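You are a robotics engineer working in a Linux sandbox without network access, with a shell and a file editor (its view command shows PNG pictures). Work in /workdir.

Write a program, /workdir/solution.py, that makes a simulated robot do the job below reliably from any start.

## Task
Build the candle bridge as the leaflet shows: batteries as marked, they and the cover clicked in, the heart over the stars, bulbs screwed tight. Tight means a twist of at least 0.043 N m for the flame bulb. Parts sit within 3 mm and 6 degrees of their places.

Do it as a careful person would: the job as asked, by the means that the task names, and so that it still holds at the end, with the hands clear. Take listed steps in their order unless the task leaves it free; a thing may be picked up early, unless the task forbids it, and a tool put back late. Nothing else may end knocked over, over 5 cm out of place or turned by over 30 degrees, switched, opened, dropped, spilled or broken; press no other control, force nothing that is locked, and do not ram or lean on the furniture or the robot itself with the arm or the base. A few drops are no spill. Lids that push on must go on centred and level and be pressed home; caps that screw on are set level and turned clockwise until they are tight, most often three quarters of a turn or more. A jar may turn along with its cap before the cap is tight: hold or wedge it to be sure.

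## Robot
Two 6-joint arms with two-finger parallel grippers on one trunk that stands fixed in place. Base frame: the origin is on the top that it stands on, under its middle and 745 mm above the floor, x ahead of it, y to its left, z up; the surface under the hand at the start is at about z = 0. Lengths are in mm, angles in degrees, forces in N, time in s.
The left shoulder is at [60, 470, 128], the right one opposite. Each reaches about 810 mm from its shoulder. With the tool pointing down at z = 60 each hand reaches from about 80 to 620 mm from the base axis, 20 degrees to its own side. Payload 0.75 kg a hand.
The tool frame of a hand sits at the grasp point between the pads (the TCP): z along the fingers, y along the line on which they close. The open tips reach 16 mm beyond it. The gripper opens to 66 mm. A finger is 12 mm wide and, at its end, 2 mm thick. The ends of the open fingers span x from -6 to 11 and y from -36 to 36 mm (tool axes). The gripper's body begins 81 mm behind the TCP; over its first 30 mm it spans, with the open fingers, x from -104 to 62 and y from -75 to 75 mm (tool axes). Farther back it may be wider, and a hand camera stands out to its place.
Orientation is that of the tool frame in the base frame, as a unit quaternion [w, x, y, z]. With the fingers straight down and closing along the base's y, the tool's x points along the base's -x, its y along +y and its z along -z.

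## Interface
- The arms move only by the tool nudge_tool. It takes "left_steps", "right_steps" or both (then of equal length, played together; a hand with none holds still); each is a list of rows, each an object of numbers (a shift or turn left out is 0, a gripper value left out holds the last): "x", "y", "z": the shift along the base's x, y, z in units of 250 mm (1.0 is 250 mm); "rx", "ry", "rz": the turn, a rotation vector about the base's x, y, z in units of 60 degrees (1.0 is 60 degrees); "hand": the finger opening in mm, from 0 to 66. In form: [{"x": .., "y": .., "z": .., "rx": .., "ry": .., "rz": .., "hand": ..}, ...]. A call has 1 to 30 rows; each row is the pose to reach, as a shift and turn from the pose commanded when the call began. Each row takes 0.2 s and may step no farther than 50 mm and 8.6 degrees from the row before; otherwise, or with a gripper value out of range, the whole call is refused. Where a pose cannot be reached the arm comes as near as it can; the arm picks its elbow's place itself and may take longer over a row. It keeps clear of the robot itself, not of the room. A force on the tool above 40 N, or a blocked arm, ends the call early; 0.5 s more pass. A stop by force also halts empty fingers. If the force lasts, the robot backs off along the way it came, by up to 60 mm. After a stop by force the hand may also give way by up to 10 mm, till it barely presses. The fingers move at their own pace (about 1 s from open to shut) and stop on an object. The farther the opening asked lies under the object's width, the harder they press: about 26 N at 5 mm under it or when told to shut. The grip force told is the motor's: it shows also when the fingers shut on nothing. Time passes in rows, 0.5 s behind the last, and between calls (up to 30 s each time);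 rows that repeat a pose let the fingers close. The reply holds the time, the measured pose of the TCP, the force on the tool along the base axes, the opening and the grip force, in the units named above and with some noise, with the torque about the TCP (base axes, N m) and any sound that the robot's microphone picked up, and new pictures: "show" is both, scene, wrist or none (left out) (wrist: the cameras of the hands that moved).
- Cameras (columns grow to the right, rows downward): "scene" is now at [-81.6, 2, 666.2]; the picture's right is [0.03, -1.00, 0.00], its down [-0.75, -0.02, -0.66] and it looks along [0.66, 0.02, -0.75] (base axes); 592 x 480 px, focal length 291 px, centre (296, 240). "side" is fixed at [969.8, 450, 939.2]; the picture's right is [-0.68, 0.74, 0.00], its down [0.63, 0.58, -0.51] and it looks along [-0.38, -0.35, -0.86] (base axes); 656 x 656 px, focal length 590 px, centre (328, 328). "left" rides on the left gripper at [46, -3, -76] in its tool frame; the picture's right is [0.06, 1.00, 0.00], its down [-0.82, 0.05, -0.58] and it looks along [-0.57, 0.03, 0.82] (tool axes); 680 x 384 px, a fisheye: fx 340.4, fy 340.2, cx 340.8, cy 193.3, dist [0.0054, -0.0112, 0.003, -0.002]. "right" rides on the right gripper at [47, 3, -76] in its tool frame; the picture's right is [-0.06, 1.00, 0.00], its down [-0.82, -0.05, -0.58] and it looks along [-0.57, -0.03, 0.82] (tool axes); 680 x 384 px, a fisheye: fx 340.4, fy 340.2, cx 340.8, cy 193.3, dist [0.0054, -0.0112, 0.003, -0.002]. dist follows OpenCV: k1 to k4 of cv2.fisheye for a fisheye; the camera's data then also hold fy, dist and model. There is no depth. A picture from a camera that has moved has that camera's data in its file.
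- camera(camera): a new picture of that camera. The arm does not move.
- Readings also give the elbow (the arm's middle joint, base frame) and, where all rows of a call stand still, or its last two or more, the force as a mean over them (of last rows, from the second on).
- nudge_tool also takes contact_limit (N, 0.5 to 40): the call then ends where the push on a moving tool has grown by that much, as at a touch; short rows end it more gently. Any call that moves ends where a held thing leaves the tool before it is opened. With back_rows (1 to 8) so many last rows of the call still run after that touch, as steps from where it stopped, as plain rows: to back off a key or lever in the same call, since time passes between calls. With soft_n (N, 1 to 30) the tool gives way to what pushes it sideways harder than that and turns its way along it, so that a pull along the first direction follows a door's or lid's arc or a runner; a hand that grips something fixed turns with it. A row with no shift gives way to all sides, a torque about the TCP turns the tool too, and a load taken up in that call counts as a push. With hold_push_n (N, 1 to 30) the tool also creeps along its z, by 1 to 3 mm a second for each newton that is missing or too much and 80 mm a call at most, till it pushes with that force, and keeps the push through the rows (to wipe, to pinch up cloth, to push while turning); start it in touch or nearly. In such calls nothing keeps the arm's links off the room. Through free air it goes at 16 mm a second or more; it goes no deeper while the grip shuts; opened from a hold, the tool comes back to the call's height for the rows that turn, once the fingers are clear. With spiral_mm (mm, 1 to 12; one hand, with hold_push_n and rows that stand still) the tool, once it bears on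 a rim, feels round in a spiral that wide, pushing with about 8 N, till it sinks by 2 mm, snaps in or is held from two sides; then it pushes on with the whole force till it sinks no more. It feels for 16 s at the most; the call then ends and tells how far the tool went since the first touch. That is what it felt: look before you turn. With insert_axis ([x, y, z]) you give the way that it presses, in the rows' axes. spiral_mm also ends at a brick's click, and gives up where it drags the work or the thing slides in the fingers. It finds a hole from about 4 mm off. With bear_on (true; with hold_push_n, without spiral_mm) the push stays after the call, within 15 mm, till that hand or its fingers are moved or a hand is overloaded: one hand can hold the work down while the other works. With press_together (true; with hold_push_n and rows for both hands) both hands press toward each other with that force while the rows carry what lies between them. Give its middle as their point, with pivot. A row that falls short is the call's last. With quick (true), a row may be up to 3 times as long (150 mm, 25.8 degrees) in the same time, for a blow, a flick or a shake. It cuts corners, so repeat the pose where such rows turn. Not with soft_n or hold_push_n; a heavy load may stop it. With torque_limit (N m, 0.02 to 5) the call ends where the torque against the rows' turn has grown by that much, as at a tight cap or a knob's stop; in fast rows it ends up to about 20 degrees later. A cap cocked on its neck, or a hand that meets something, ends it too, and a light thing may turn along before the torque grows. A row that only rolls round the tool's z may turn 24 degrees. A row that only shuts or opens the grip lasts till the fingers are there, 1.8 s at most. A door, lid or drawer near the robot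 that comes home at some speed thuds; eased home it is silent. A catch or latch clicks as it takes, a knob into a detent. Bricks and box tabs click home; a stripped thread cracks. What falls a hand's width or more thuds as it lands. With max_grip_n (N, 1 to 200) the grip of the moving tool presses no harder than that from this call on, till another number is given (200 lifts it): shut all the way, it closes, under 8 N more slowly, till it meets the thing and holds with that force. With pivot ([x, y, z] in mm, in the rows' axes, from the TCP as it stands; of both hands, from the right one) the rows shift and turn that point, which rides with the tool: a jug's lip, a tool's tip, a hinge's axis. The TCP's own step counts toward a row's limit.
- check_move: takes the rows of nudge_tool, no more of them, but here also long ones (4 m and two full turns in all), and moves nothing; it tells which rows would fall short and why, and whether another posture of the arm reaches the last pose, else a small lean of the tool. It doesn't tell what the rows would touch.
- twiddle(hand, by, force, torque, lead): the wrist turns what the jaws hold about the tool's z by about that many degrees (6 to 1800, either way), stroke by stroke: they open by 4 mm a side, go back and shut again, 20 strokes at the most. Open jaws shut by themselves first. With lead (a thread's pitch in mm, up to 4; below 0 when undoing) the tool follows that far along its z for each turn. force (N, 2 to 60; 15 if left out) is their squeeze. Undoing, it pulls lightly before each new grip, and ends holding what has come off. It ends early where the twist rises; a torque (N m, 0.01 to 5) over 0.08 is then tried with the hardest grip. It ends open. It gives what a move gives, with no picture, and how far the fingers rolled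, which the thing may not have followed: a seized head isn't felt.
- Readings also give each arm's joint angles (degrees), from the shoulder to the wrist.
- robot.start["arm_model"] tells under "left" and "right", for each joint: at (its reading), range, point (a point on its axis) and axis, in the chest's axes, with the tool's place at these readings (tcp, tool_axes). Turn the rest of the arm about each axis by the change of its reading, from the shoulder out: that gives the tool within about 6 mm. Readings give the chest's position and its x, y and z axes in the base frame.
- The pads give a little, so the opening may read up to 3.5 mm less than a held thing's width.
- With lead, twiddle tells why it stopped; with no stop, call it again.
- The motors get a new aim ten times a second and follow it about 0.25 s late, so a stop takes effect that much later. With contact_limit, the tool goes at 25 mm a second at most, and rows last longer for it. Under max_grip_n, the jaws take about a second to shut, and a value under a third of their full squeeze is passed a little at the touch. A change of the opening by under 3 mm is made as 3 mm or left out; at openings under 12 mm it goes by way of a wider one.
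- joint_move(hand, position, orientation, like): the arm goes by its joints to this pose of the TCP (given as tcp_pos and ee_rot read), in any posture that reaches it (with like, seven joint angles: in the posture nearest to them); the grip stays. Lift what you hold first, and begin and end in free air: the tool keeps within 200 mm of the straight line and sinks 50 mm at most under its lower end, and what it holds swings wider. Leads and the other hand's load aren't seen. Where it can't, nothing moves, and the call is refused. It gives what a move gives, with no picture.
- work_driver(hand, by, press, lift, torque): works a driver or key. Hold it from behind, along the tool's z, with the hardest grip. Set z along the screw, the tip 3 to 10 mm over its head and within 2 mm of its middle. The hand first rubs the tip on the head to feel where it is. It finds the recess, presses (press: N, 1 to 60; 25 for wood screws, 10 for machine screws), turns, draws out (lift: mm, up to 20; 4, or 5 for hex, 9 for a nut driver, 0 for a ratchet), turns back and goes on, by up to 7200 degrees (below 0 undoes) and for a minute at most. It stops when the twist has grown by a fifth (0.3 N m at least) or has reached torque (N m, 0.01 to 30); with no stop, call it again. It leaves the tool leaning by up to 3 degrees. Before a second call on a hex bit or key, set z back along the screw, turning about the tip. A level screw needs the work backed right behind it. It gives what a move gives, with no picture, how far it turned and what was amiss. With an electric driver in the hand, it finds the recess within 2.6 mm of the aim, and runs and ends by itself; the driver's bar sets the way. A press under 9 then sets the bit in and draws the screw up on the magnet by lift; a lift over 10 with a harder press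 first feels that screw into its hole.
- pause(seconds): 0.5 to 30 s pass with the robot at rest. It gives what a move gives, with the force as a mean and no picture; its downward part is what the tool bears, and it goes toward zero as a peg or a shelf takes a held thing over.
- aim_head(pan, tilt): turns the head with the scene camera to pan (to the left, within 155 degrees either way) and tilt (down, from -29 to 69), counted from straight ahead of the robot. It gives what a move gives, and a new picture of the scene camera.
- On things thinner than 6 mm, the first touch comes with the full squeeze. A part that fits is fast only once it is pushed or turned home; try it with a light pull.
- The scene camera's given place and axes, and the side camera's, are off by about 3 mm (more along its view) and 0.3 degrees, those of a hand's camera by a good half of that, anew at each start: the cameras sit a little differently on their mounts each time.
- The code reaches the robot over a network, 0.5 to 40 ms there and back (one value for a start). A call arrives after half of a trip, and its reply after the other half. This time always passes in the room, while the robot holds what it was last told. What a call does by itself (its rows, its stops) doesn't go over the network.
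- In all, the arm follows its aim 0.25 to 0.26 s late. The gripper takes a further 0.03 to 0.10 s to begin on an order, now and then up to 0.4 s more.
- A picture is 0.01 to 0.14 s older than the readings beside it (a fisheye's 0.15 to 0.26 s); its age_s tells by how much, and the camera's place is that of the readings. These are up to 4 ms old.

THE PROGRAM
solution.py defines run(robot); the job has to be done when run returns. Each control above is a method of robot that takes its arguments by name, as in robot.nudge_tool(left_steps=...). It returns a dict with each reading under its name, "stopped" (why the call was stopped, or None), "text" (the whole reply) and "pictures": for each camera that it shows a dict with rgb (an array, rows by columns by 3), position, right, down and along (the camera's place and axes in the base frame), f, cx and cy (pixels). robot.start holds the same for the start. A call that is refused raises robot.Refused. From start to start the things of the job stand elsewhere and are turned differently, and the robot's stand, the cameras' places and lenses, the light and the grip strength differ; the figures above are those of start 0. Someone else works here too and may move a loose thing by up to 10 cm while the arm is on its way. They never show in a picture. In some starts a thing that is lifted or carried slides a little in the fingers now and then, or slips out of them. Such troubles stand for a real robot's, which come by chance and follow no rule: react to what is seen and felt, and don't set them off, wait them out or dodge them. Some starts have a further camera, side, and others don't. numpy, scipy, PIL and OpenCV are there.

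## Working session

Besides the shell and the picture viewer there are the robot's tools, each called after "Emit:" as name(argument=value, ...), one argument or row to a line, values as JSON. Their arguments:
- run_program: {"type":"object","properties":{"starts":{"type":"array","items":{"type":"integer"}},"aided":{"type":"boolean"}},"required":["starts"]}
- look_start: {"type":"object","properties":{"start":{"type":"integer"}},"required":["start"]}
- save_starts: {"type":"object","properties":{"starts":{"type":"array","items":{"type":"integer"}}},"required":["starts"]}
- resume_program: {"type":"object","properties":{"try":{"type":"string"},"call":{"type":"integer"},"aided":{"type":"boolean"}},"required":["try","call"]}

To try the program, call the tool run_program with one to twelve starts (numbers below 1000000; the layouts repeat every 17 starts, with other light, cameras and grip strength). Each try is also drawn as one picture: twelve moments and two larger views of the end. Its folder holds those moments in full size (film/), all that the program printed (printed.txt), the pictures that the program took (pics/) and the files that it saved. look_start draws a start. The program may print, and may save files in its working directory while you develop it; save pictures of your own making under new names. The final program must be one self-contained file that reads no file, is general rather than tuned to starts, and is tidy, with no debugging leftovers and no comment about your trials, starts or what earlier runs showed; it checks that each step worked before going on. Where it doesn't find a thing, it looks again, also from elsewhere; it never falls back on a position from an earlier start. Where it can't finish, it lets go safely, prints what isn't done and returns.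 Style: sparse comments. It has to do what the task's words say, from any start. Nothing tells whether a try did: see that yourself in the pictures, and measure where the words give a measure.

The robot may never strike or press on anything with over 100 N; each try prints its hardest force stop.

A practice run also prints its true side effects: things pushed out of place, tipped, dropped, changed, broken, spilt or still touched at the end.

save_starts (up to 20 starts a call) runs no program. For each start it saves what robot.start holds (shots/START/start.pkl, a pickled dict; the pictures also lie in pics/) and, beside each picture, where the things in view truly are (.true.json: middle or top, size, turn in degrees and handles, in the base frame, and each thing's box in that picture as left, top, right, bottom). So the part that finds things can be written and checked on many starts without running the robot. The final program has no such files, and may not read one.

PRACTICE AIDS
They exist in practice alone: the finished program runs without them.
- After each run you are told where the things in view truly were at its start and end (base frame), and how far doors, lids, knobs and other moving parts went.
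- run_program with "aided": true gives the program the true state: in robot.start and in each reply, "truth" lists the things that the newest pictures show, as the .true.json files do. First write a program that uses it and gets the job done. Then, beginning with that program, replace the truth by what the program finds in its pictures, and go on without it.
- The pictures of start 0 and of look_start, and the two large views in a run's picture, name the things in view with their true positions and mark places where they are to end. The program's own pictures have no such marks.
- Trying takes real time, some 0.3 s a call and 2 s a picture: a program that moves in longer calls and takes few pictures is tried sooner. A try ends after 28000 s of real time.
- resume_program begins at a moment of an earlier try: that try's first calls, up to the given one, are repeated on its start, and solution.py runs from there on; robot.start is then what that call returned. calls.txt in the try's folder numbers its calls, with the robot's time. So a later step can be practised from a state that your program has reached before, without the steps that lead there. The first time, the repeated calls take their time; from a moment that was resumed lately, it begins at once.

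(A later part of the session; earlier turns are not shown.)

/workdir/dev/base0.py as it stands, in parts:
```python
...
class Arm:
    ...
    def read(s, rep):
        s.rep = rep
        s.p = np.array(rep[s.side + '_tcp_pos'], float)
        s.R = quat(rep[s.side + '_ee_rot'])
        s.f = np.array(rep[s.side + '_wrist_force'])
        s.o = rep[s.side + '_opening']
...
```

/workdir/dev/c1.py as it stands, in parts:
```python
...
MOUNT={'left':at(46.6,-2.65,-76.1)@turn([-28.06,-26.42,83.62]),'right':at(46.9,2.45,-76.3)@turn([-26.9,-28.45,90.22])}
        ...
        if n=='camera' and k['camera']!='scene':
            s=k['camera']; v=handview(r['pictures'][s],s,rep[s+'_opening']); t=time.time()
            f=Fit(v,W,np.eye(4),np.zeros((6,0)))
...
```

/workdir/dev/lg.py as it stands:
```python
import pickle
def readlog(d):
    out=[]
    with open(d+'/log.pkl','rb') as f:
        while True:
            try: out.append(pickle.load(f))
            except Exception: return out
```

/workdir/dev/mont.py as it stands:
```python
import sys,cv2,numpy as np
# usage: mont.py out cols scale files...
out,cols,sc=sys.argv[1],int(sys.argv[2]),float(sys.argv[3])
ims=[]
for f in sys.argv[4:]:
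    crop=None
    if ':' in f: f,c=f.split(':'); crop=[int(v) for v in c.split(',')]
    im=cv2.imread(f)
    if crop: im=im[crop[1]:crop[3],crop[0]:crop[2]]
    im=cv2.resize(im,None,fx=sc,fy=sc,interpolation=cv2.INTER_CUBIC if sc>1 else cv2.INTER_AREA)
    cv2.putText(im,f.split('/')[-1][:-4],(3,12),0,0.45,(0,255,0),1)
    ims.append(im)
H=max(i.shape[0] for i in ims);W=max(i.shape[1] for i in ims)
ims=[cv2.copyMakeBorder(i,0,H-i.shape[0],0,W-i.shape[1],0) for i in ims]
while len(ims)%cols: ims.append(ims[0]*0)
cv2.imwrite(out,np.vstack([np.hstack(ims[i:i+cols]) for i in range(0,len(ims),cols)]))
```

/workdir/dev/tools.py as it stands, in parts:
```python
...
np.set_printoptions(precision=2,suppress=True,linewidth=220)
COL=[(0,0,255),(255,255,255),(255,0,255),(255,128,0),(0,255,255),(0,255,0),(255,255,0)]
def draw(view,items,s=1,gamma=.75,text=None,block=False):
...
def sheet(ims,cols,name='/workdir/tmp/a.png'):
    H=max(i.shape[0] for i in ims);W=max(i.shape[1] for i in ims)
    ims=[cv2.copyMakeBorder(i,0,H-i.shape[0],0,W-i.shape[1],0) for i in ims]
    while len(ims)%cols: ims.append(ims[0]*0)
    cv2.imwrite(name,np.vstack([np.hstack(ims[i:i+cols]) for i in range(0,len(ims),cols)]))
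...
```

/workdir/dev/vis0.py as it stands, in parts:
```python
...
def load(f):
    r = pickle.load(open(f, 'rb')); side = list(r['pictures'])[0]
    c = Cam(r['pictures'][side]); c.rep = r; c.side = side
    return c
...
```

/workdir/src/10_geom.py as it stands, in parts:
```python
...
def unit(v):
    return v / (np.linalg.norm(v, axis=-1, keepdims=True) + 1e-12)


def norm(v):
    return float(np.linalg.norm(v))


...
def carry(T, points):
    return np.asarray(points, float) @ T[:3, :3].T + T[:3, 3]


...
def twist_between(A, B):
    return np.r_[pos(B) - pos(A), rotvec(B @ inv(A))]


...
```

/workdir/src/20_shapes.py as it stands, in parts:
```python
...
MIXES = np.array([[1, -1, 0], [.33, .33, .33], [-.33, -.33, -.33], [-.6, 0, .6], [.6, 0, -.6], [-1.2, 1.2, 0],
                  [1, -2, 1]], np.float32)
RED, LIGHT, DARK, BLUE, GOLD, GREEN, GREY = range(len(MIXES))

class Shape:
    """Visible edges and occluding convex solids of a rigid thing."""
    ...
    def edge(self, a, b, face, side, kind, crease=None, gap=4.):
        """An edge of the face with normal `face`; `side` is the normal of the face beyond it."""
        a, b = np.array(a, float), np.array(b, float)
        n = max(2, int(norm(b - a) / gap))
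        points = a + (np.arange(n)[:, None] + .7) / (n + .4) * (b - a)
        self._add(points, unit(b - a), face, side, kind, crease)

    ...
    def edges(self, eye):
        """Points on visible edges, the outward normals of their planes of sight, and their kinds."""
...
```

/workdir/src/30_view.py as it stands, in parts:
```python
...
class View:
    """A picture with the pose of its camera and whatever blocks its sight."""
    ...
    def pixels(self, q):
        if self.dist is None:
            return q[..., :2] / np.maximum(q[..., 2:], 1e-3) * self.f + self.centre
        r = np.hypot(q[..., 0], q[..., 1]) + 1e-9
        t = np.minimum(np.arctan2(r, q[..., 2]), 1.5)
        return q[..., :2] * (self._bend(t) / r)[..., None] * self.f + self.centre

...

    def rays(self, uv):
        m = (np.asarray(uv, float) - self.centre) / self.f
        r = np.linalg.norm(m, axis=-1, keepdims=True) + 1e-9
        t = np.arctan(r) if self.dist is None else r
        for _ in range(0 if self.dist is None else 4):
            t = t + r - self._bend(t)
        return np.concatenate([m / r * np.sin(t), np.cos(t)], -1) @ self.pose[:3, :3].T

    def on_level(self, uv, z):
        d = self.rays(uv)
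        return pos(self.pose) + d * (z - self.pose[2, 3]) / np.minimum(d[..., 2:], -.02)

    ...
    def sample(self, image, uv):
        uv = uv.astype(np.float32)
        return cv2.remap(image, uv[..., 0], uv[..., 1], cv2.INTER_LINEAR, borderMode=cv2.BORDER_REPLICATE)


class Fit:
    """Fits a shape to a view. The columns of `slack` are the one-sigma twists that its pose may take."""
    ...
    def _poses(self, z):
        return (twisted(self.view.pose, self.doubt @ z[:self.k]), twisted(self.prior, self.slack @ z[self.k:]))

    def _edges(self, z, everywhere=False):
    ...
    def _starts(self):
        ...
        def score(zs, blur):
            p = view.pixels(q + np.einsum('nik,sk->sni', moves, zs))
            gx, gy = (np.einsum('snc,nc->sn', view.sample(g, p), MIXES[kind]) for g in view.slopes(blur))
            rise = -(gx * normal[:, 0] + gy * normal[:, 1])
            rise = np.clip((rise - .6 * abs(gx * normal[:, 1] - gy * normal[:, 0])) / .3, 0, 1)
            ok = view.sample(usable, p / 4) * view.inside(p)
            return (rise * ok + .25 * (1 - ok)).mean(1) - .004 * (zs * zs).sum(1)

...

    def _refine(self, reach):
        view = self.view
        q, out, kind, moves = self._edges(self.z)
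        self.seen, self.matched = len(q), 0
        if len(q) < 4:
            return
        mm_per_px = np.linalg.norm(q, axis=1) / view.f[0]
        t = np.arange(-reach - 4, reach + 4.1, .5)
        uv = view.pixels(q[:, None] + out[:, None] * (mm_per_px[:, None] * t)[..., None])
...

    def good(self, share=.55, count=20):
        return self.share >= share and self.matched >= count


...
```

View /workdir/tmp/a.png

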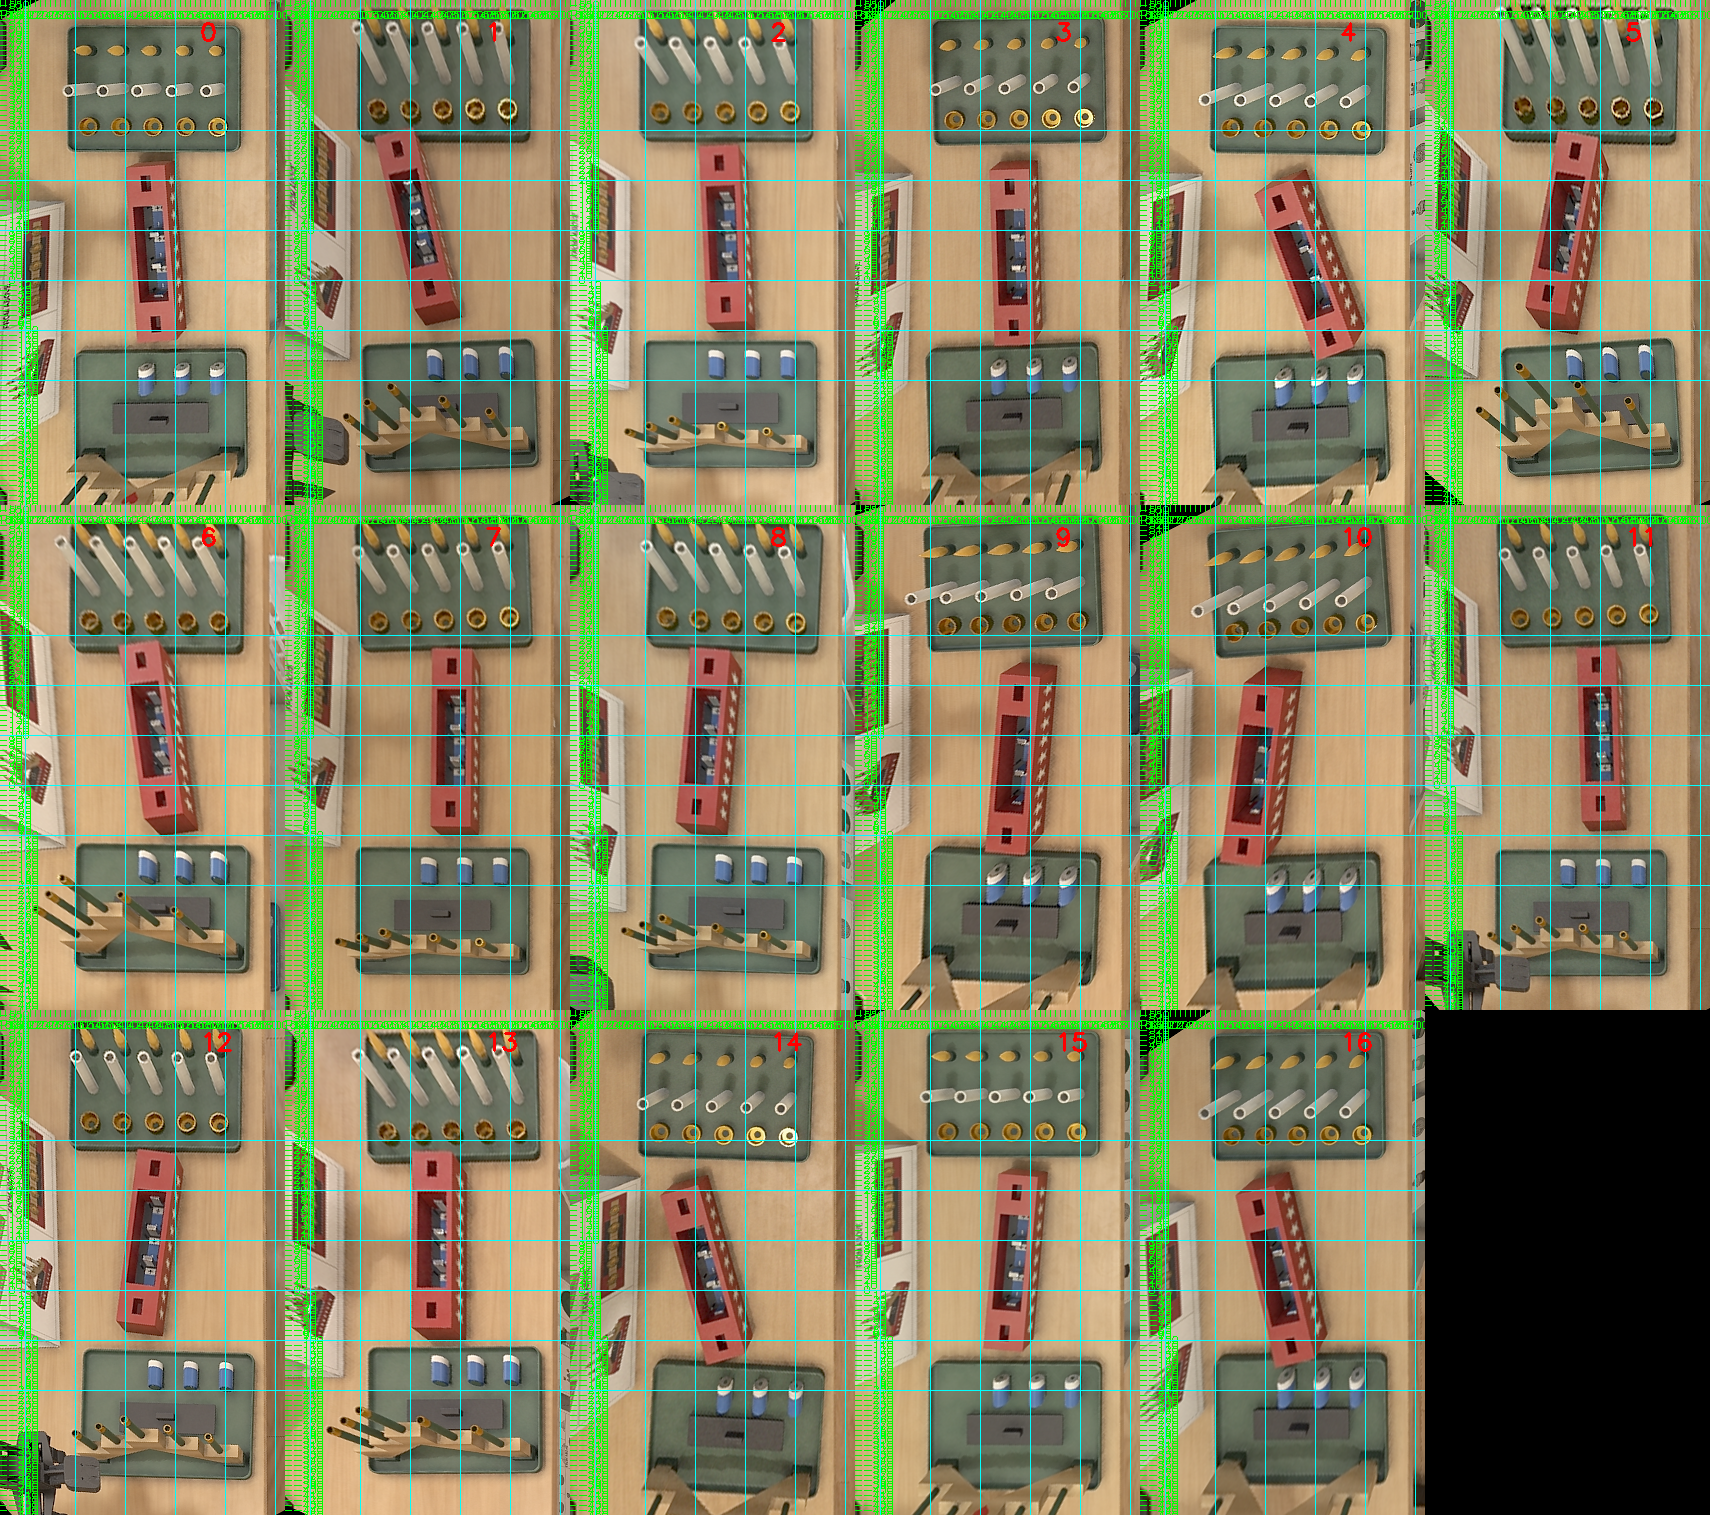

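```bash
cd /workdir; python3 - <<'E'
import cv2,numpy as np
def crop(f,x0,y0,x1,y1,s):
    im=cv2.resize(cv2.imread(f)[y0:y1,x0:x1],None,fx=s,fy=s,interpolation=cv2.INTER_CUBIC)
    for x in range((x0//20+1)*20,x1,20): cv2.line(im,(int((x-x0)*s),0),(int((x-x0)*s),8),(0,255,0)); cv2.putText(im,str(x),(int((x-x0)*s)-10,20),0,.35,(0,255,0))
    for y in range((y0//20+1)*20,y1,20): cv2.line(im,(0,int((y-y0)*s)),(8,int((y-y0)*s)),(0,255,0)); cv2.putText(im,str(y),(10,int((y-y0)*s)+3),0,.35,(0,255,0))
    return im
a=crop('shots/0/pics/000_side.png',280,0,560,280,3); b=crop('shots/0/pics/000_scene.png',180,200,500,480,3)
cv2.imwrite('tmp/a.png',np.hstack([a,b]))
E
python3 - <<'E'
import pickle
for s in range(17):
    st=pickle.load(open(f'/workdir/shots/{s}/start.pkl','rb')); print(s,st['chest position'],st['pictures']['scene']['position'],st['head pan, tilt'],round(st['pictures']['scene']['f']),st['left_tcp_pos'],st['right_tcp_pos'])
E
```

```text
0 [0.0, -0.0, 127.8] [-81.6   2.  666.2] [1.5, 48.4] 291 [311.1, 280.2, 311.7] [288.4, -10.3, 223.5]
1 [0.0, 0.0, 128.1] [-82.4   7.2 665.6] [5.3, 48.9] 240 [320.4, 391.3, 340.9] [395.3, -470.2, 203.2]
2 [0.0, -0.1, 127.9] [-76.    6.7 676.9] [4.5, 41.0] 226 [303.3, 392.3, 317.1] [395.7, -469.5, 203.5]
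3 [0.2, -0.1, 128.0] [-73.3   3.5 682.3] [2.3, 37.4] 239 [307.0, 284.4, 342.8] [395.5, -469.4, 203.6]
4 [0.0, 0.0, 127.8] [-73.7   2.9 681.3] [1.9, 38.0] 265 [270.8, 319.0, 348.5] [287.5, -24.9, 223.8]
5 [-0.1, -0.0, 127.9] [-7.760e+01 -4.000e-01  6.731e+02] [-0.2, 43.6] 248 [359.3, 395.2, 279.4] [288.7, -9.6, 223.6]
6 [-0.1, 0.0, 127.9] [-77.2  -0.9 673.9] [-0.6, 43.1] 248 [299.0, 292.9, 322.8] [395.8, -471.0, 203.5]
7 [-0.1, 0.1, 128.1] [-84.4  -2.1 662.2] [-1.5, 51.5] 240 [318.6, 357.6, 298.1] [288.2, -17.8, 223.5]
8 [-0.2, -0.1, 128.0] [-75.6   4.9 677.3] [3.3, 40.7] 302 [267.9, 321.5, 356.9] [395.5, -470.3, 203.2]
9 [0.1, 0.1, 127.9] [-8.230e+01  2.000e-01  6.652e+02] [0.1, 49.2] 238 [415.3, 384.5, 269.0] [288.7, -2.1, 222.6]
10 [-0.0, -0.2, 128.0] [-7.210e+01  4.000e-01  6.854e+02] [0.2, 35.3] 228 [287.9, 340.9, 335.8] [289.0, -1.0, 223.4]
11 [0.0, 0.2, 128.0] [-77.6   5.5 673.3] [3.8, 43.4] 247 [355.9, 331.5, 299.6] [395.5, -469.7, 203.4]
12 [-0.1, 0.0, 127.9] [-82.3   3.6 665.4] [2.6, 49.1] 302 [285.7, 306.4, 348.1] [395.5, -470.0, 203.4]
13 [-0.0, -0.0, 127.9] [-85.2   6.7 661.4] [5.1, 52.0] 229 [271.0, 319.1, 341.3] [287.8, -20.4, 223.3]
14 [-0.1, 0.0, 128.0] [-81.5   3.2 666.4] [2.4, 48.3] 249 [270.4, 319.5, 335.1] [289.0, -4.3, 223.6]
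15 [0.1, -0.2, 128.1] [-73.4   3.  682.1] [2.0, 37.4] 266 [316.9, 407.3, 322.8] [395.6, -470.5, 203.6]
16 [-0.1, 0.0, 128.1] [-82.6   7.5 665.2] [5.6, 49.2] 249 [328.6, 325.0, 252.9] [395.1, -470.8, 203.2]
```

View /workdir/tmp/a.png

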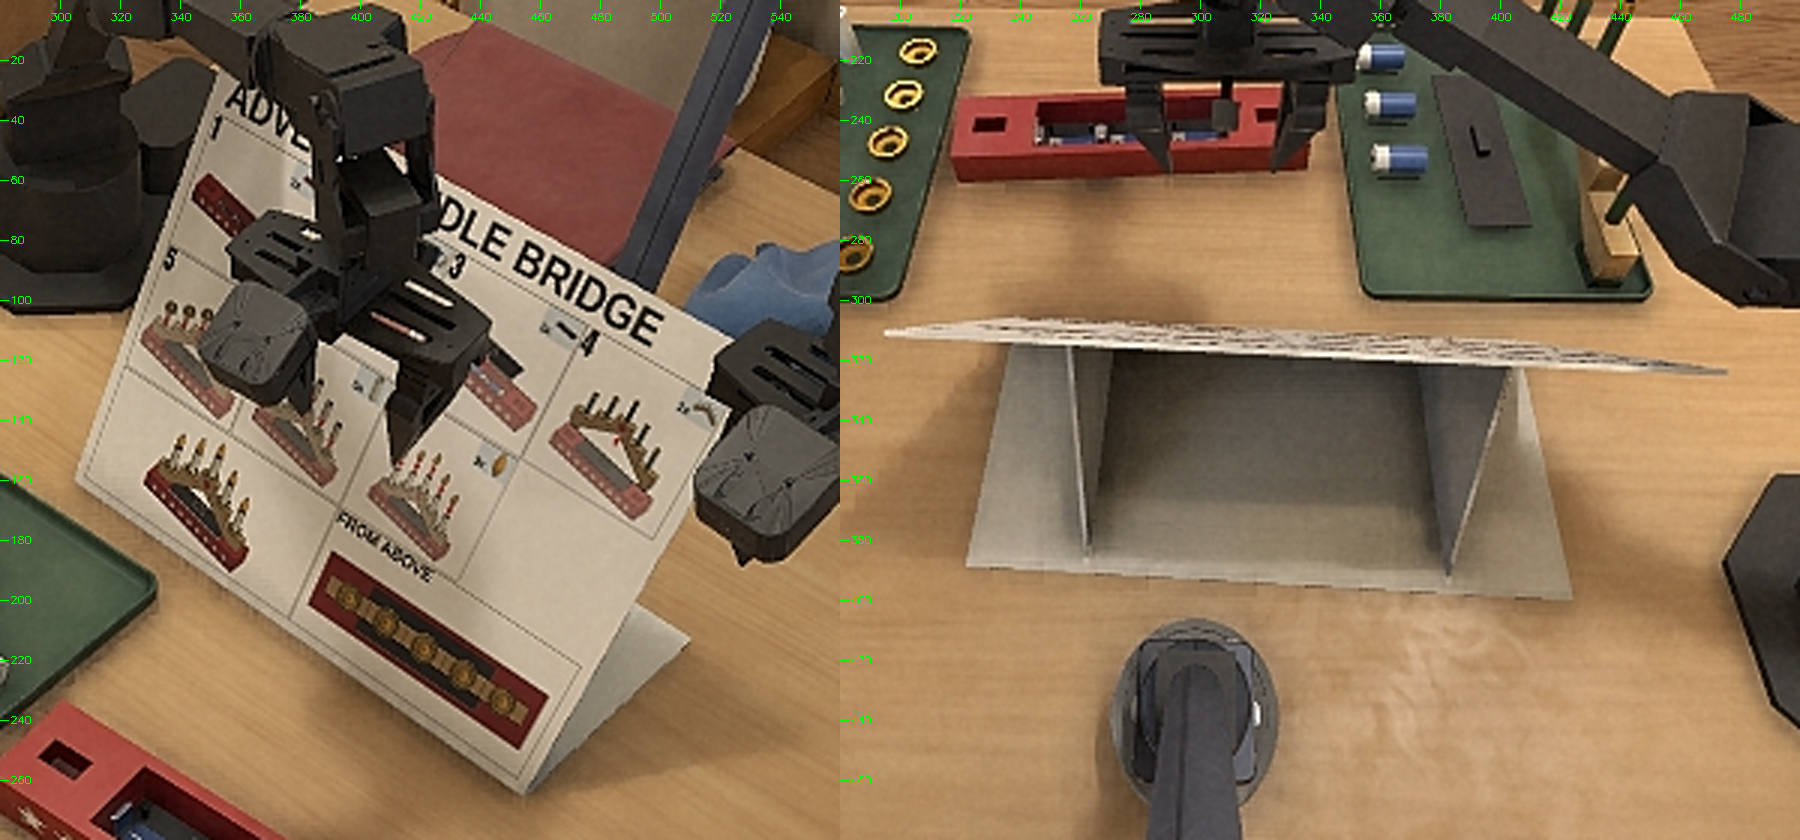

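```bash
cd /workdir; cat > dev/t1.py <<'E'
from tools import *
st=pickle.load(open('shots/0/start.pkl','rb')); a=View(st['pictures']['side']); b=View(st['pictures']['scene'])
def tri(*obs):
    A=np.zeros((3,3));c=np.zeros(3)
    for v,uv in obs:
        d=v.rays(np.array(uv)-.5); P=np.eye(3)-np.outer(d,d); A+=P; c+=P@pos(v.pose)
    return np.linalg.solve(A,c)
for uv in ((305,160),(455.5,265),(510,213)): print(a.on_level(np.array(uv)-.5,0))
for uv in ((222,389),(424,400)): print(b.on_level(np.array(uv)-.5,1))
t=tri((a,(352,22)),(b,(475.5,324))); print(t); print(b.on_level(np.array((195,311))-.5,t[2]))
for uv in ((263,385),(383,392)): print('strut',b.on_level(np.array(uv)-.5,2))
print('right tray'); 
for uv in ((353,298),(450,298)): print(b.on_level(np.array(uv)-.5,10))
E
python3 dev/t1.py; python3 dev/mont.py tmp/a.png 3 1.0 $(for s in 1 2 4 8 11 14; do echo shots/$s/pics/000_scene.png:0,100,592,480; done)
```

```text
[ 265.28 -264.6     0.  ]
[275.85 157.65   0.  ]
[ 87.81 161.37   0.  ]
[ 85.66 161.81   1.  ]
[  75.52 -257.05    1.  ]
[ 120.56 -262.87  256.43]
[130.81 163.74 256.43]
strut [95.36 76.34  2.  ]
strut [  88.21 -175.19    2.  ]
right tray
[ 305.19 -134.26   10.  ]
[ 311.5  -382.68   10.  ]
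```

View /workdir/tmp/a.png

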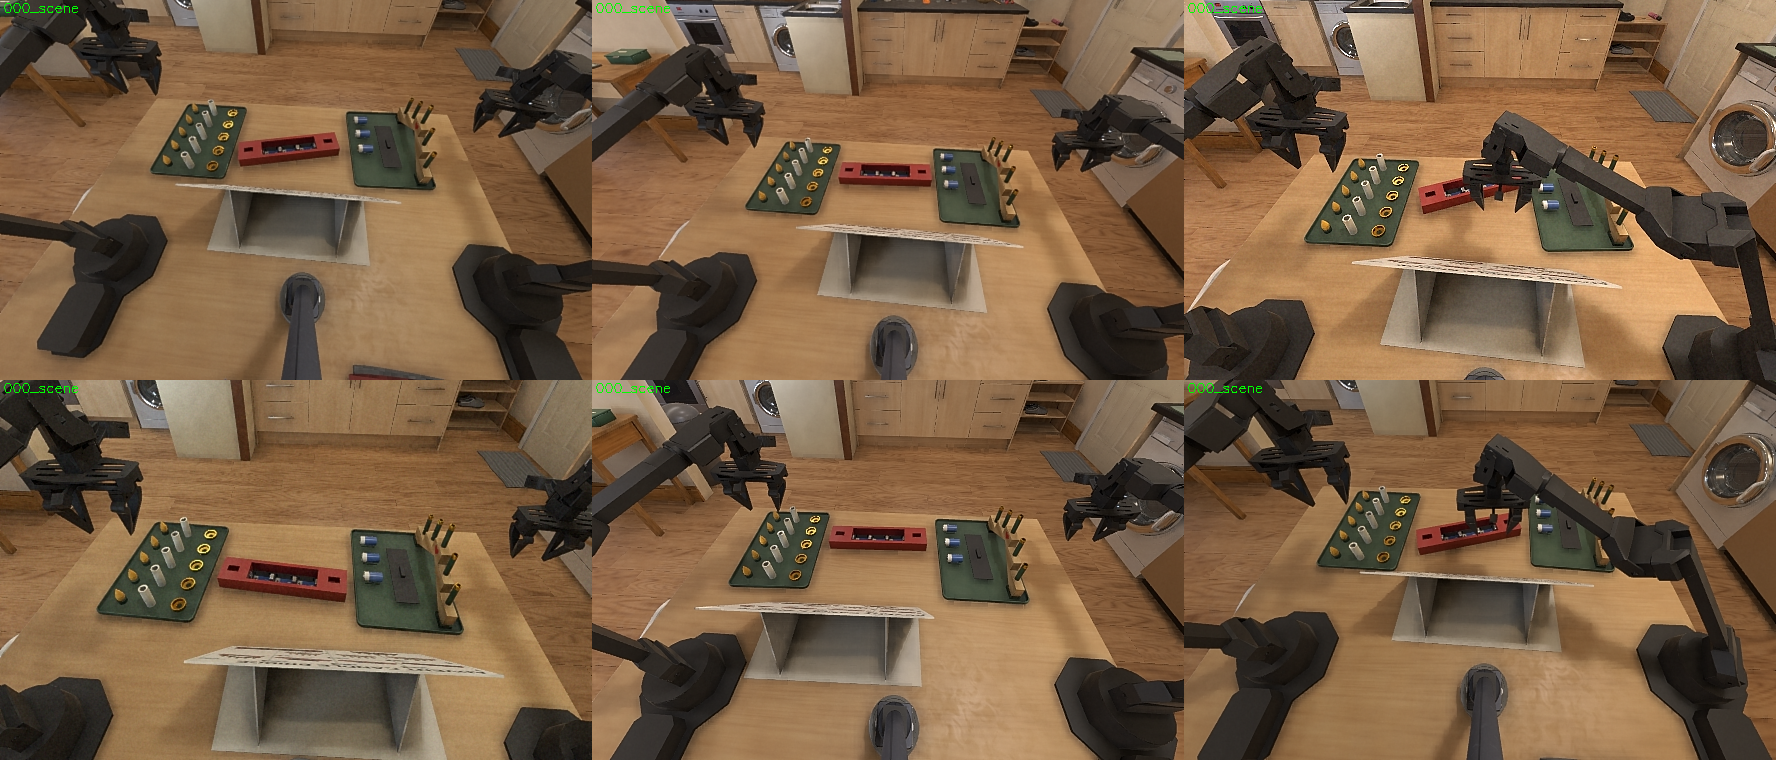

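```bash
cd /workdir
python3 - <<'E'
import cv2,numpy as np,pickle,sys
sys.path.insert(0,'dev')
def crop(im,x0,y0,x1,y1,s,g=.5):
    im=(255*(im[y0:y1,x0:x1,::-1]/255.)**g).astype(np.uint8)
    im=cv2.resize(im,None,fx=s,fy=s,interpolation=cv2.INTER_CUBIC)
    for x in range((x0//20+1)*20,x1,20): cv2.line(im,(int((x-x0)*s),0),(int((x-x0)*s),8),(0,255,0)); cv2.putText(im,str(x),(int((x-x0)*s)-10,20),0,.35,(0,255,0))
    for y in range((y0//20+1)*20,y1,20): cv2.line(im,(0,int((y-y0)*s)),(8,int((y-y0)*s)),(0,255,0)); cv2.putText(im,str(y),(10,int((y-y0)*s)+3),0,.35,(0,255,0))
    return im
a=pickle.load(open('shots/9/start.pkl','rb'))['pictures']['right']['rgb']
r=pickle.load(open('runs/004_start13/f25.pkl','rb')); b=list(r['pictures'].values())[0]['rgb']; print(list(r['pictures']))
cv2.imwrite('tmp/a.png',np.vstack([crop(a,100,80,580,260,3),crop(b,100,80,580,260,3)]))
E
python3 dev/mont.py tmp/b.png 2 1.2 runs/004_start13/pics/$(ls runs/004_start13/pics | sed -n 1p) >/dev/null 2>&1; python3 - <<'E'
import cv2,numpy as np,pickle
ims=[list(pickle.load(open(f'/workdir/runs/004_start13/v{n}.pkl','rb'))['pictures'].values())[0]['rgb'][:,:,::-1] for n in (16,17,18,19,20,21)]
cv2.imwrite('/workdir/tmp/b.png',np.vstack([np.hstack(ims[i:i+2]) for i in (0,2,4)]))
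E
```

```text
['left']
```

View /workdir/tmp/a.png

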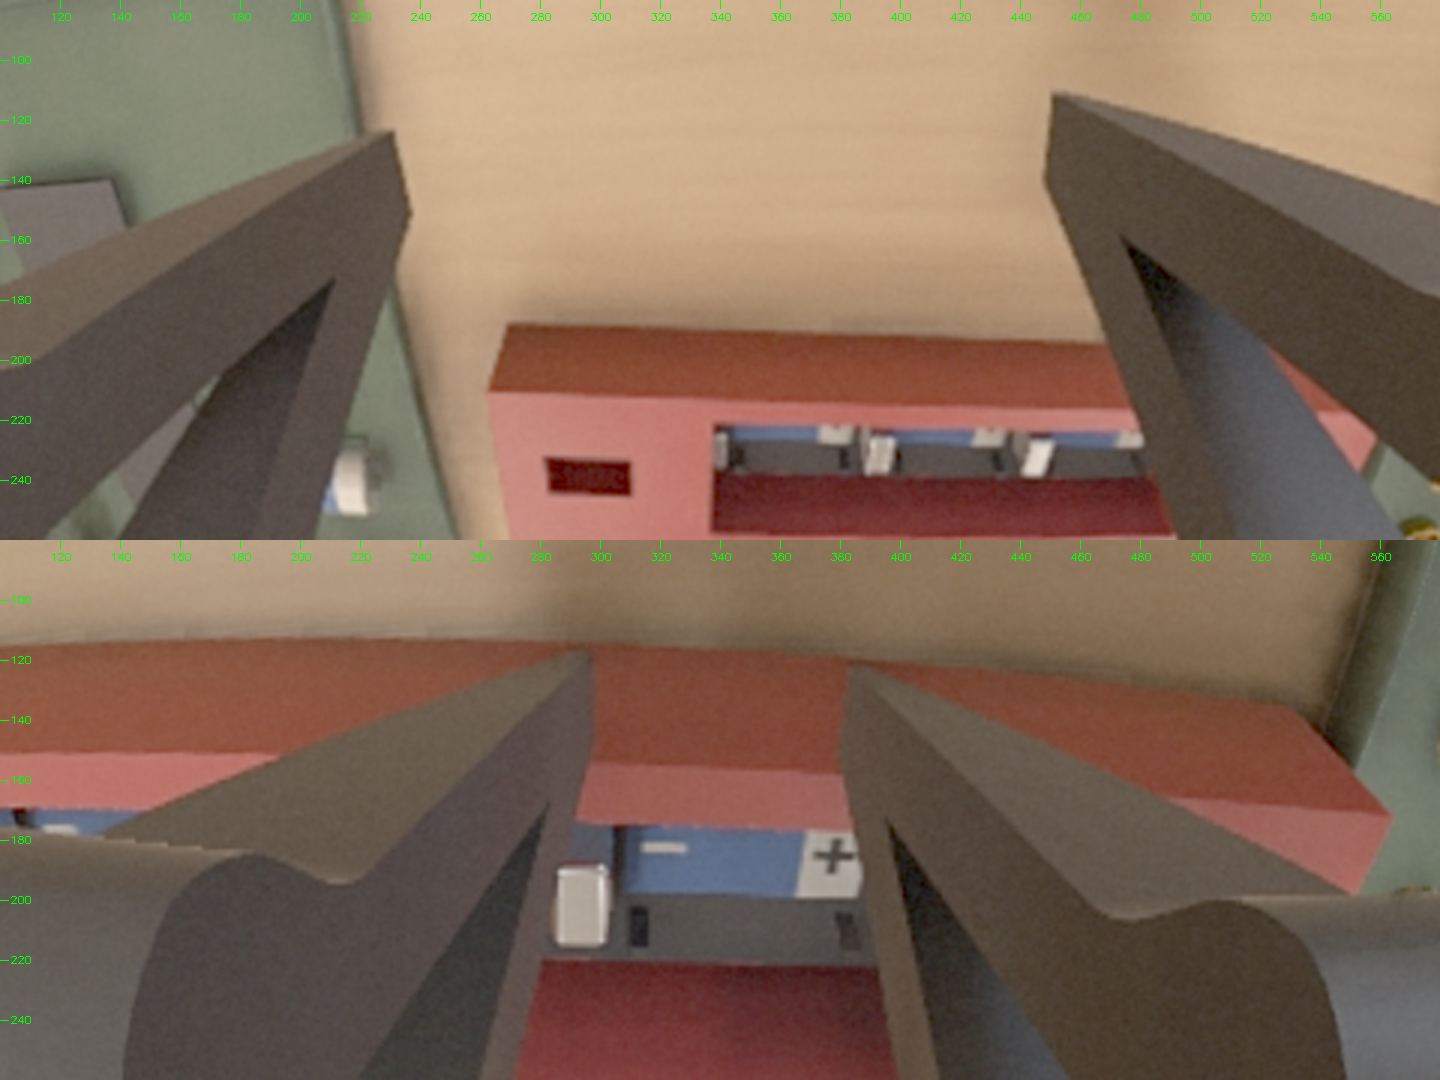

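View /workdir/tmp/b.png

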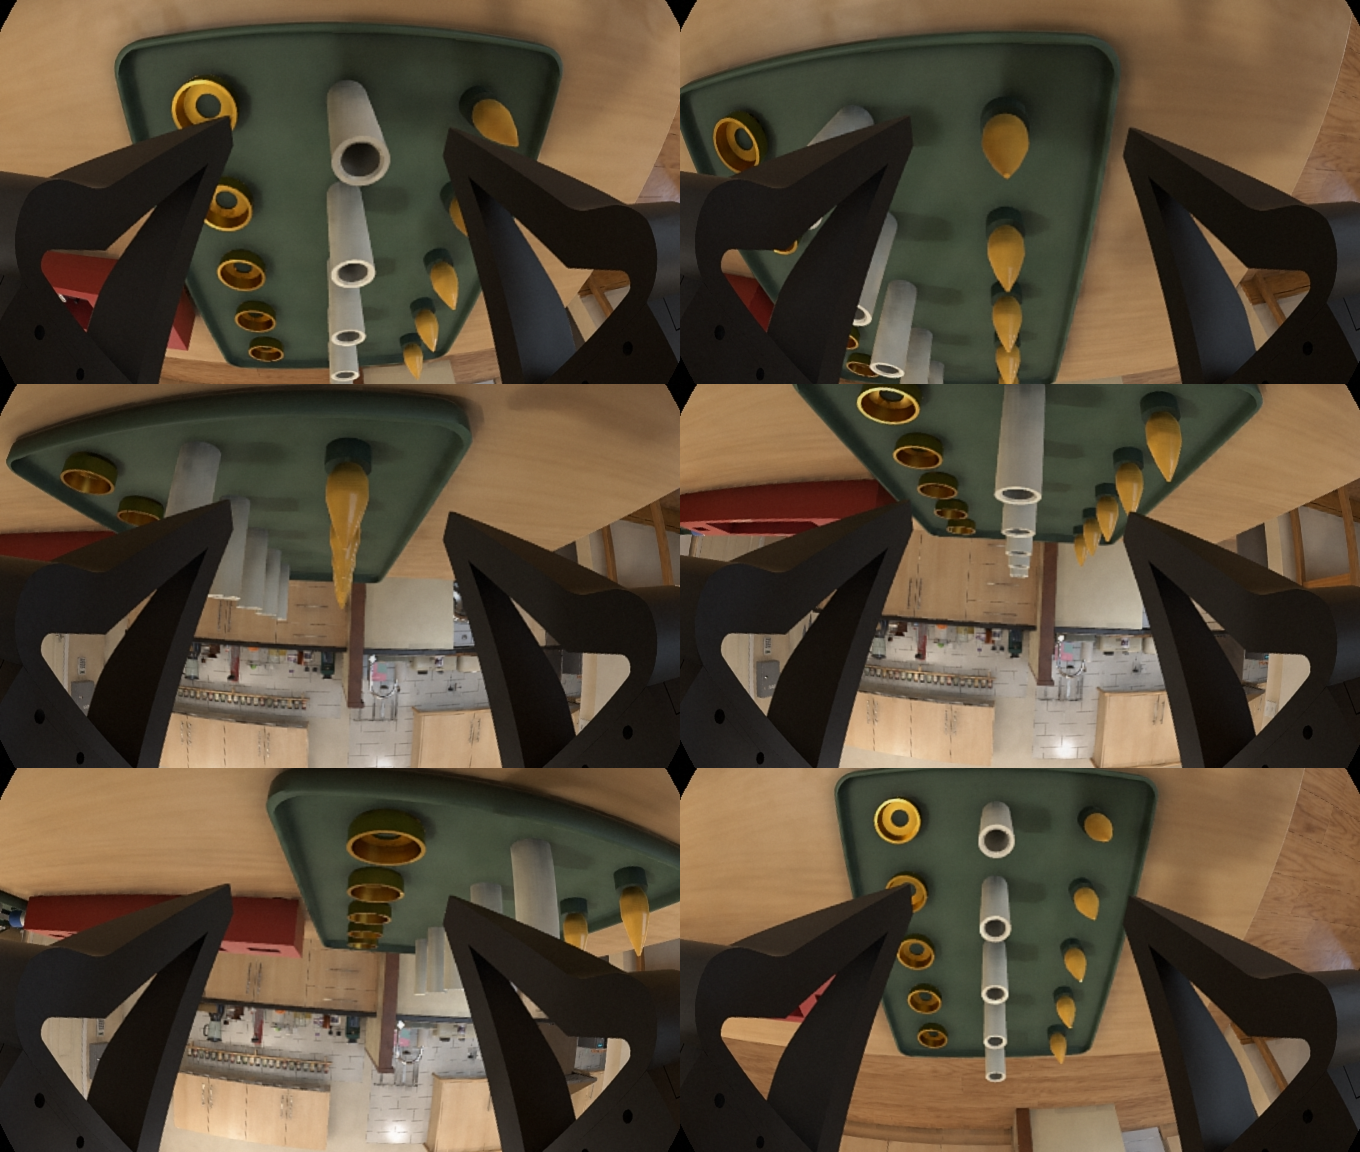

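```bash
cd /workdir; python3 - <<'E'
s=open('src/30_view.py').read()
a=s.index("    def _refine(self, reach):"); b=s.index("    def good(")
new='''    def _offsets(self, q, out, kind, reach):
        """How far out (px) the picture's edge lies from each model point, and how sure that is."""
        view = self.view
        t = np.arange(-reach - 4, reach + 4.1, .5)
        uv = view.pixels(q[:, None] + out[:, None] * (view.mm_per_px(q)[:, None] * t)[..., None])
        profile = np.einsum('ntc,nc->nt', view.sample(view.log, uv), MIXES[kind])
        rise = -gaussian_filter1d(profile, 1.5, order=1) * 8
        rise = np.where(kind[:, None] == ANY, abs(rise), rise)
        peak = (rise[:, 8:-8] >= rise[:, 7:-9]) & (rise[:, 8:-8] >= rise[:, 9:-7])
        merit = np.minimum(rise[:, 8:-8], .5) * peak * np.exp(-.5 * (t[8:-8] / reach) ** 2)
        rows, i = np.arange(len(q)), merit.argmax(1) + 8
        strength = np.where(merit.max(1) > 0, rise[rows, i], 0)

        # The edge lies where the colour changes fastest between the colours on its two sides.
        colour = view.sample(view.rgb, uv)
        change = unit(colour[rows, i + 5] - colour[rows, i - 5])
        steep = gaussian_filter1d(np.einsum('ntc,nc->nt', colour, change), 2., order=1)
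        i = i - 3 + steep[rows[:, None], i[:, None] + np.arange(-3, 4)].argmax(1)
        a, b, c = steep[rows, i - 1], steep[rows, i], steep[rows, i + 1]
        offset = t[i] + .25 * np.clip((a - c) / np.minimum(a - 2 * b + c, -1e-6), -1, 1)
        return offset, np.clip((strength - .05) / .1, 0, 1)

    def _refine(self, reach):
        q, out, kind, moves = self._edges(self.z)
        self.seen, self.matched = len(q), 0
        if len(q) < 4:
            return
        offset, sure = self._offsets(q, out, kind, reach)
        J = np.einsum('ni,nik->nk', out, moves) / self.view.mm_per_px(q)[:, None]
        step, spread = np.zeros(len(self.z)), reach / 4
        for _ in range(6):
            miss = offset - J @ step
            weight = sure / (1 + (miss / spread) ** 2) ** 2 / (1.5 * spread) ** 2
            self.information = J.T @ (weight[:, None] * J)
            step = np.linalg.solve(self.information + np.eye(len(step)), J.T @ (weight * offset) - self.z)
        self.z = self.z + step
        miss = abs(offset - J @ step)
        good = (sure > .3) & (miss < 1.2)
        self.matched = int(good.sum())
        self.scatter = float(np.sqrt(np.mean(miss[good] ** 2))) if good.any() else np.inf

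'''
s=s[:a]+new+s[b:]
s=s.replace('''    def rays(self, uv):''','''    def mm_per_px(self, q):
        return np.linalg.norm(q, axis=-1) / self.f[0]

    def rays(self, uv):''')
s=s.replace("""            rise = -(gx * normal[:, 0] + gy * normal[:, 1])
""","""            rise = -(gx * normal[:, 0] + gy * normal[:, 1])
            rise = np.where(kind == ANY, abs(rise), rise)
""")
open('src/30_view.py','w').write(s)
s=open('src/20_shapes.py').read()
s=s.replace("[1, -2, 1]], np.float32)","[1, -2, 1], [.33, .33, .33]], np.float32)").replace("GREEN, GREY = range","GREEN, GREY, ANY = range")
open('src/20_shapes.py','w').write(s)
s=open('dev/tools.py').read()
s=s.replace("(255,255,0)]","(255,255,0),(128,128,255)]")
s+='''
from scipy.spatial import cKDTree
def refine(make,theta,obs,sigma=3.,iters=6,reach0=5,verbose=True):
    """obs: list of (view, pose, slack, camera, extra); make(theta, extra)->Shape"""
    theta=np.array(theta,float); t0=theta.copy(); sigma=np.broadcast_to(sigma,theta.shape); fits=[None]*len(obs)
    for it in range(iters):
        H=np.diag(1/sigma**2); g=-(theta-t0)/sigma**2; reach=max(2.5,reach0-it); tot=[0,0]
        for i,(v,pose,sl,cam,extra) in enumerate(obs):
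            sh=make(theta,extra)
            if fits[i] is None: fits[i]=Fit(v,sh,pose,sl,cam)
            f=fits[i]; f.shape=sh; f._refine(reach); f._refine(reach); f.camera,f.pose=f._poses(f.z)
            q,out,kind,moves=f._edges(f.z)
            if len(q)<8: continue
            off,sure=f._offsets(q,out,kind,reach); mm=v.mm_per_px(q); tot[0]+=f.matched; tot[1]+=f.seen
            Jz=np.einsum('ni,nik->nk',out,moves)/mm[:,None]; T=inv(f.camera)@f.pose; Jt=[]
            for j in range(len(theta)):
                t=theta.copy(); t[j]+=.01; p=carry(T,make(t,extra).edges(pos(inv(T)))[0]); d,k=cKDTree(p).query(q)
                Jt.append(np.where(d<.05,((p[k]-q)*out).sum(1),0)/.01/mm)
            Jt=np.array(Jt).T; sp=reach/4; w=sure/(1+(off/sp)**2)**2/(1.5*sp)**2
            A=Jz.T@(w[:,None]*Jz)+np.eye(Jz.shape[1]); B=Jz.T@(w[:,None]*Jt); gz=Jz.T@(w*off)-f.z
            H+=Jt.T@(w[:,None]*Jt)-B.T@np.linalg.solve(A,B); g+=Jt.T@(w*off)-B.T@np.linalg.solve(A,gz)
        theta+=np.linalg.solve(H,g)*1.3
        if verbose: print(it,theta,tot)
    print('sd',np.sqrt(np.diag(np.linalg.inv(H))))
    return theta,fits
'''
open('dev/tools.py','w').write(s)
E
cat > dev/f1.py <<'E'
from tools import *
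from c1 import MOUNT
# tip edge: (x0,y0,16)-(x1,y0,16); inner far edge to (xa,ya,-14); outer near edge from (xb,yb,16) to (xc,yc,-14)
def make(t,o):
    x0,y0,ya,xa,xb,yb,xc,yc,z=t; s=Shape()
    for g in (-1,1):
        P=lambda x,y,zz:(x,g*(o/2+y),zz)
        s.edge(P(x0,y0,z),P(xb,y0,z),-g*Y,Z,DARK,gap=1.)
        s.edge(P(x0,y0,z),P(xa,ya,-20),-g*Y,-X,DARK,gap=2.)
        s.edge(P(xb,yb,z),P(xc,yc,-20),X,g*Y,DARK,gap=2.)
    return s
obs=[]
for k in range(17):
    st=pickle.load(open(f'shots/{k}/start.pkl','rb'))
    for side in ('left','right'):
        v=View(st['pictures'][side]); v.pose=MOUNT[side].copy(); v.doubt=np.diag([1.5,1.5,1.5,.15,.15,.15]); obs.append((v,np.eye(4),np.zeros((6,0)),True,st[side+'_opening']))
for n in ('f40','f25','f12'):
    r=pickle.load(open(f'runs/004_start13/{n}.pkl','rb')); v=View(r['pictures']['left']); v.pose=MOUNT['left'].copy(); v.doubt=np.diag([1.5,1.5,1.5,.15,.15,.15]); print(r.get('left_opening'))
    obs.append((v,np.eye(4),np.zeros((6,0)),True,r.get('left_opening',float(n[1:]))))
th,fits=refine(make,[-5.5,0,2.6,-20,5.5,2,10,17.5,16],obs,sigma=[2,2,2,2,2,1,.5,2,1],iters=8,reach0=7)
for f,o in zip(fits,obs): print(twist_between(o[0].pose,f.camera),f.matched,f.seen,round(f.scatter,2))
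sheet([draw(o[0],[f],2,.5)[160:500,200:1160] for f,o in list(zip(fits,obs))[-7:]+list(zip(fits,obs))[:1]],2)
E
python3 dev/f1.py
```

```text
None
None
None
0 [ -0.42  -0.22   4.35 -16.83   9.38   2.14  12.73  26.56  15.63] [1402, 3596]
1 [ -1.69   0.25   4.67 -16.34   8.73   2.31  12.83  28.98  16.76] [1609, 3598]
2 [ -2.06   0.26   4.3  -15.93   7.95   2.32  13.05  27.18  16.75] [2811, 3745]
3 [ -2.21   0.34   4.18 -15.75   7.72   2.8   13.24  26.14  16.89] [3097, 3745]
4 [ -2.29   0.39   4.11 -15.62   7.67   1.76  13.37  25.56  17.03] [3044, 3672]
5 [ -2.31   0.4    4.11 -15.64   7.54   3.15  13.39  25.6   17.08] [3032, 3672]
6 [ -2.36   0.42   4.06 -15.56   7.53   3.09  13.42  25.29  17.09] [2975, 3598]
7 [ -2.37   0.43   4.05 -15.54   7.51   3.18  13.41  25.31  17.12] [2979, 3598]
sd [0.36 0.19 0.29 0.59 0.35 0.88 0.33 1.21 0.59]
[-2.42 -1.07  1.65 -0.01 -0.01  0.04] 25 98 0.18
[-2.4   0.17 -1.08 -0.03 -0.01  0.07] 88 98 0.21
[ 1.85 -0.44 -2.25 -0.06 -0.04  0.06] 98 98 0.18
[-2.81 -0.31 -0.87 -0.04 -0.02  0.15] 95 98 0.26
[-1.66 -0.87 -1.   -0.07  0.    0.17] 90 98 0.24
[-0.51  0.22 -1.57 -0.06 -0.02  0.13] 96 98 0.2
[-0.46 -0.88 -0.9   0.   -0.02 -0.06] 88 98 0.23
[-2.89  1.46  0.72  0.01 -0.02 -0.04] 28 98 0.17
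[-3.26 -2.34  0.96 -0.02 -0.01  0.09] 95 98 0.18
[-1.7   0.08 -1.1   0.08 -0.03 -0.09] 95 98 0.23
[-1.76 -0.6   3.61 -0.05  0.02  0.16] 90 98 0.19
[-2.8   0.72  1.43 -0.05 -0.03  0.08] 94 98 0.28
[ 1.88  1.76 -2.34 -0.07 -0.03 -0.01] 89 98 0.25
[-0.39  0.76  0.24 -0.01  0.    0.01] 95 98 0.23
[ 1.54 -0.97 -2.84 -0.05 -0.01 -0.  ] 90 98 0.25
[-1.52 -1.19  0.11  0.03 -0.04  0.04] 92 98 0.21
[-1.18  0.07  1.23 -0.01  0.01 -0.04] 88 98 0.28
[1.03 0.58 0.12 0.01 0.   0.03] 95 98 0.2
[ 0.32 -1.93 -1.93 -0.03 -0.01  0.15] 91 98 0.32
[-1.7  -0.03 -0.31  0.04 -0.05 -0.04] 91 98 0.2
[-1.1  -2.02 -1.95 -0.   -0.    0.06] 82 98 0.15
[-1.07 -0.03 -1.97  0.04 -0.05  0.01] 91 98 0.18
[ 0.29 -0.4  -0.04 -0.04  0.03  0.01] 49 98 0.42
[ 1.53 -0.48 -1.03  0.01 -0.05  0.09] 89 98 0.25
[ 0.4   0.57 -0.05 -0.04 -0.06 -0.01] 92 98 0.23
[-0.91  0.19  1.81  0.01 -0.01  0.02] 89 98 0.26
[-0.1   0.14 -0.01 -0.12  0.01  0.11] 88 98 0.28
[-2.6  -0.45 -0.09  0.01 -0.02 -0.01] 92 98 0.19
[-2.56 -0.75 -0.89  0.03 -0.03 -0.02] 25 98 0.42
[-1.29  0.25  1.22  0.03  0.   -0.03] 85 98 0.27
[-1.96 -0.89  0.03 -0.04  0.05  0.11] 93 98 0.22
[-2.92 -0.17  1.88  0.04  0.03 -0.02] 95 98 0.18
[-0.97  1.03 -2.28 -0.05 -0.05 -0.05] 93 98 0.16
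[-2.02  0.01  1.53 -0.01 -0.02  0.1 ] 95 98 0.2
[ 0.45  0.11 -0.39 -0.1   0.    0.1 ] 60 98 0.48
[ 1.04  0.13 -0.31 -0.03  0.01  0.02] 29 98 0.49
[-1.61 -1.67 -0.47 -0.01 -0.02  0.03] 19 70 0.47
```

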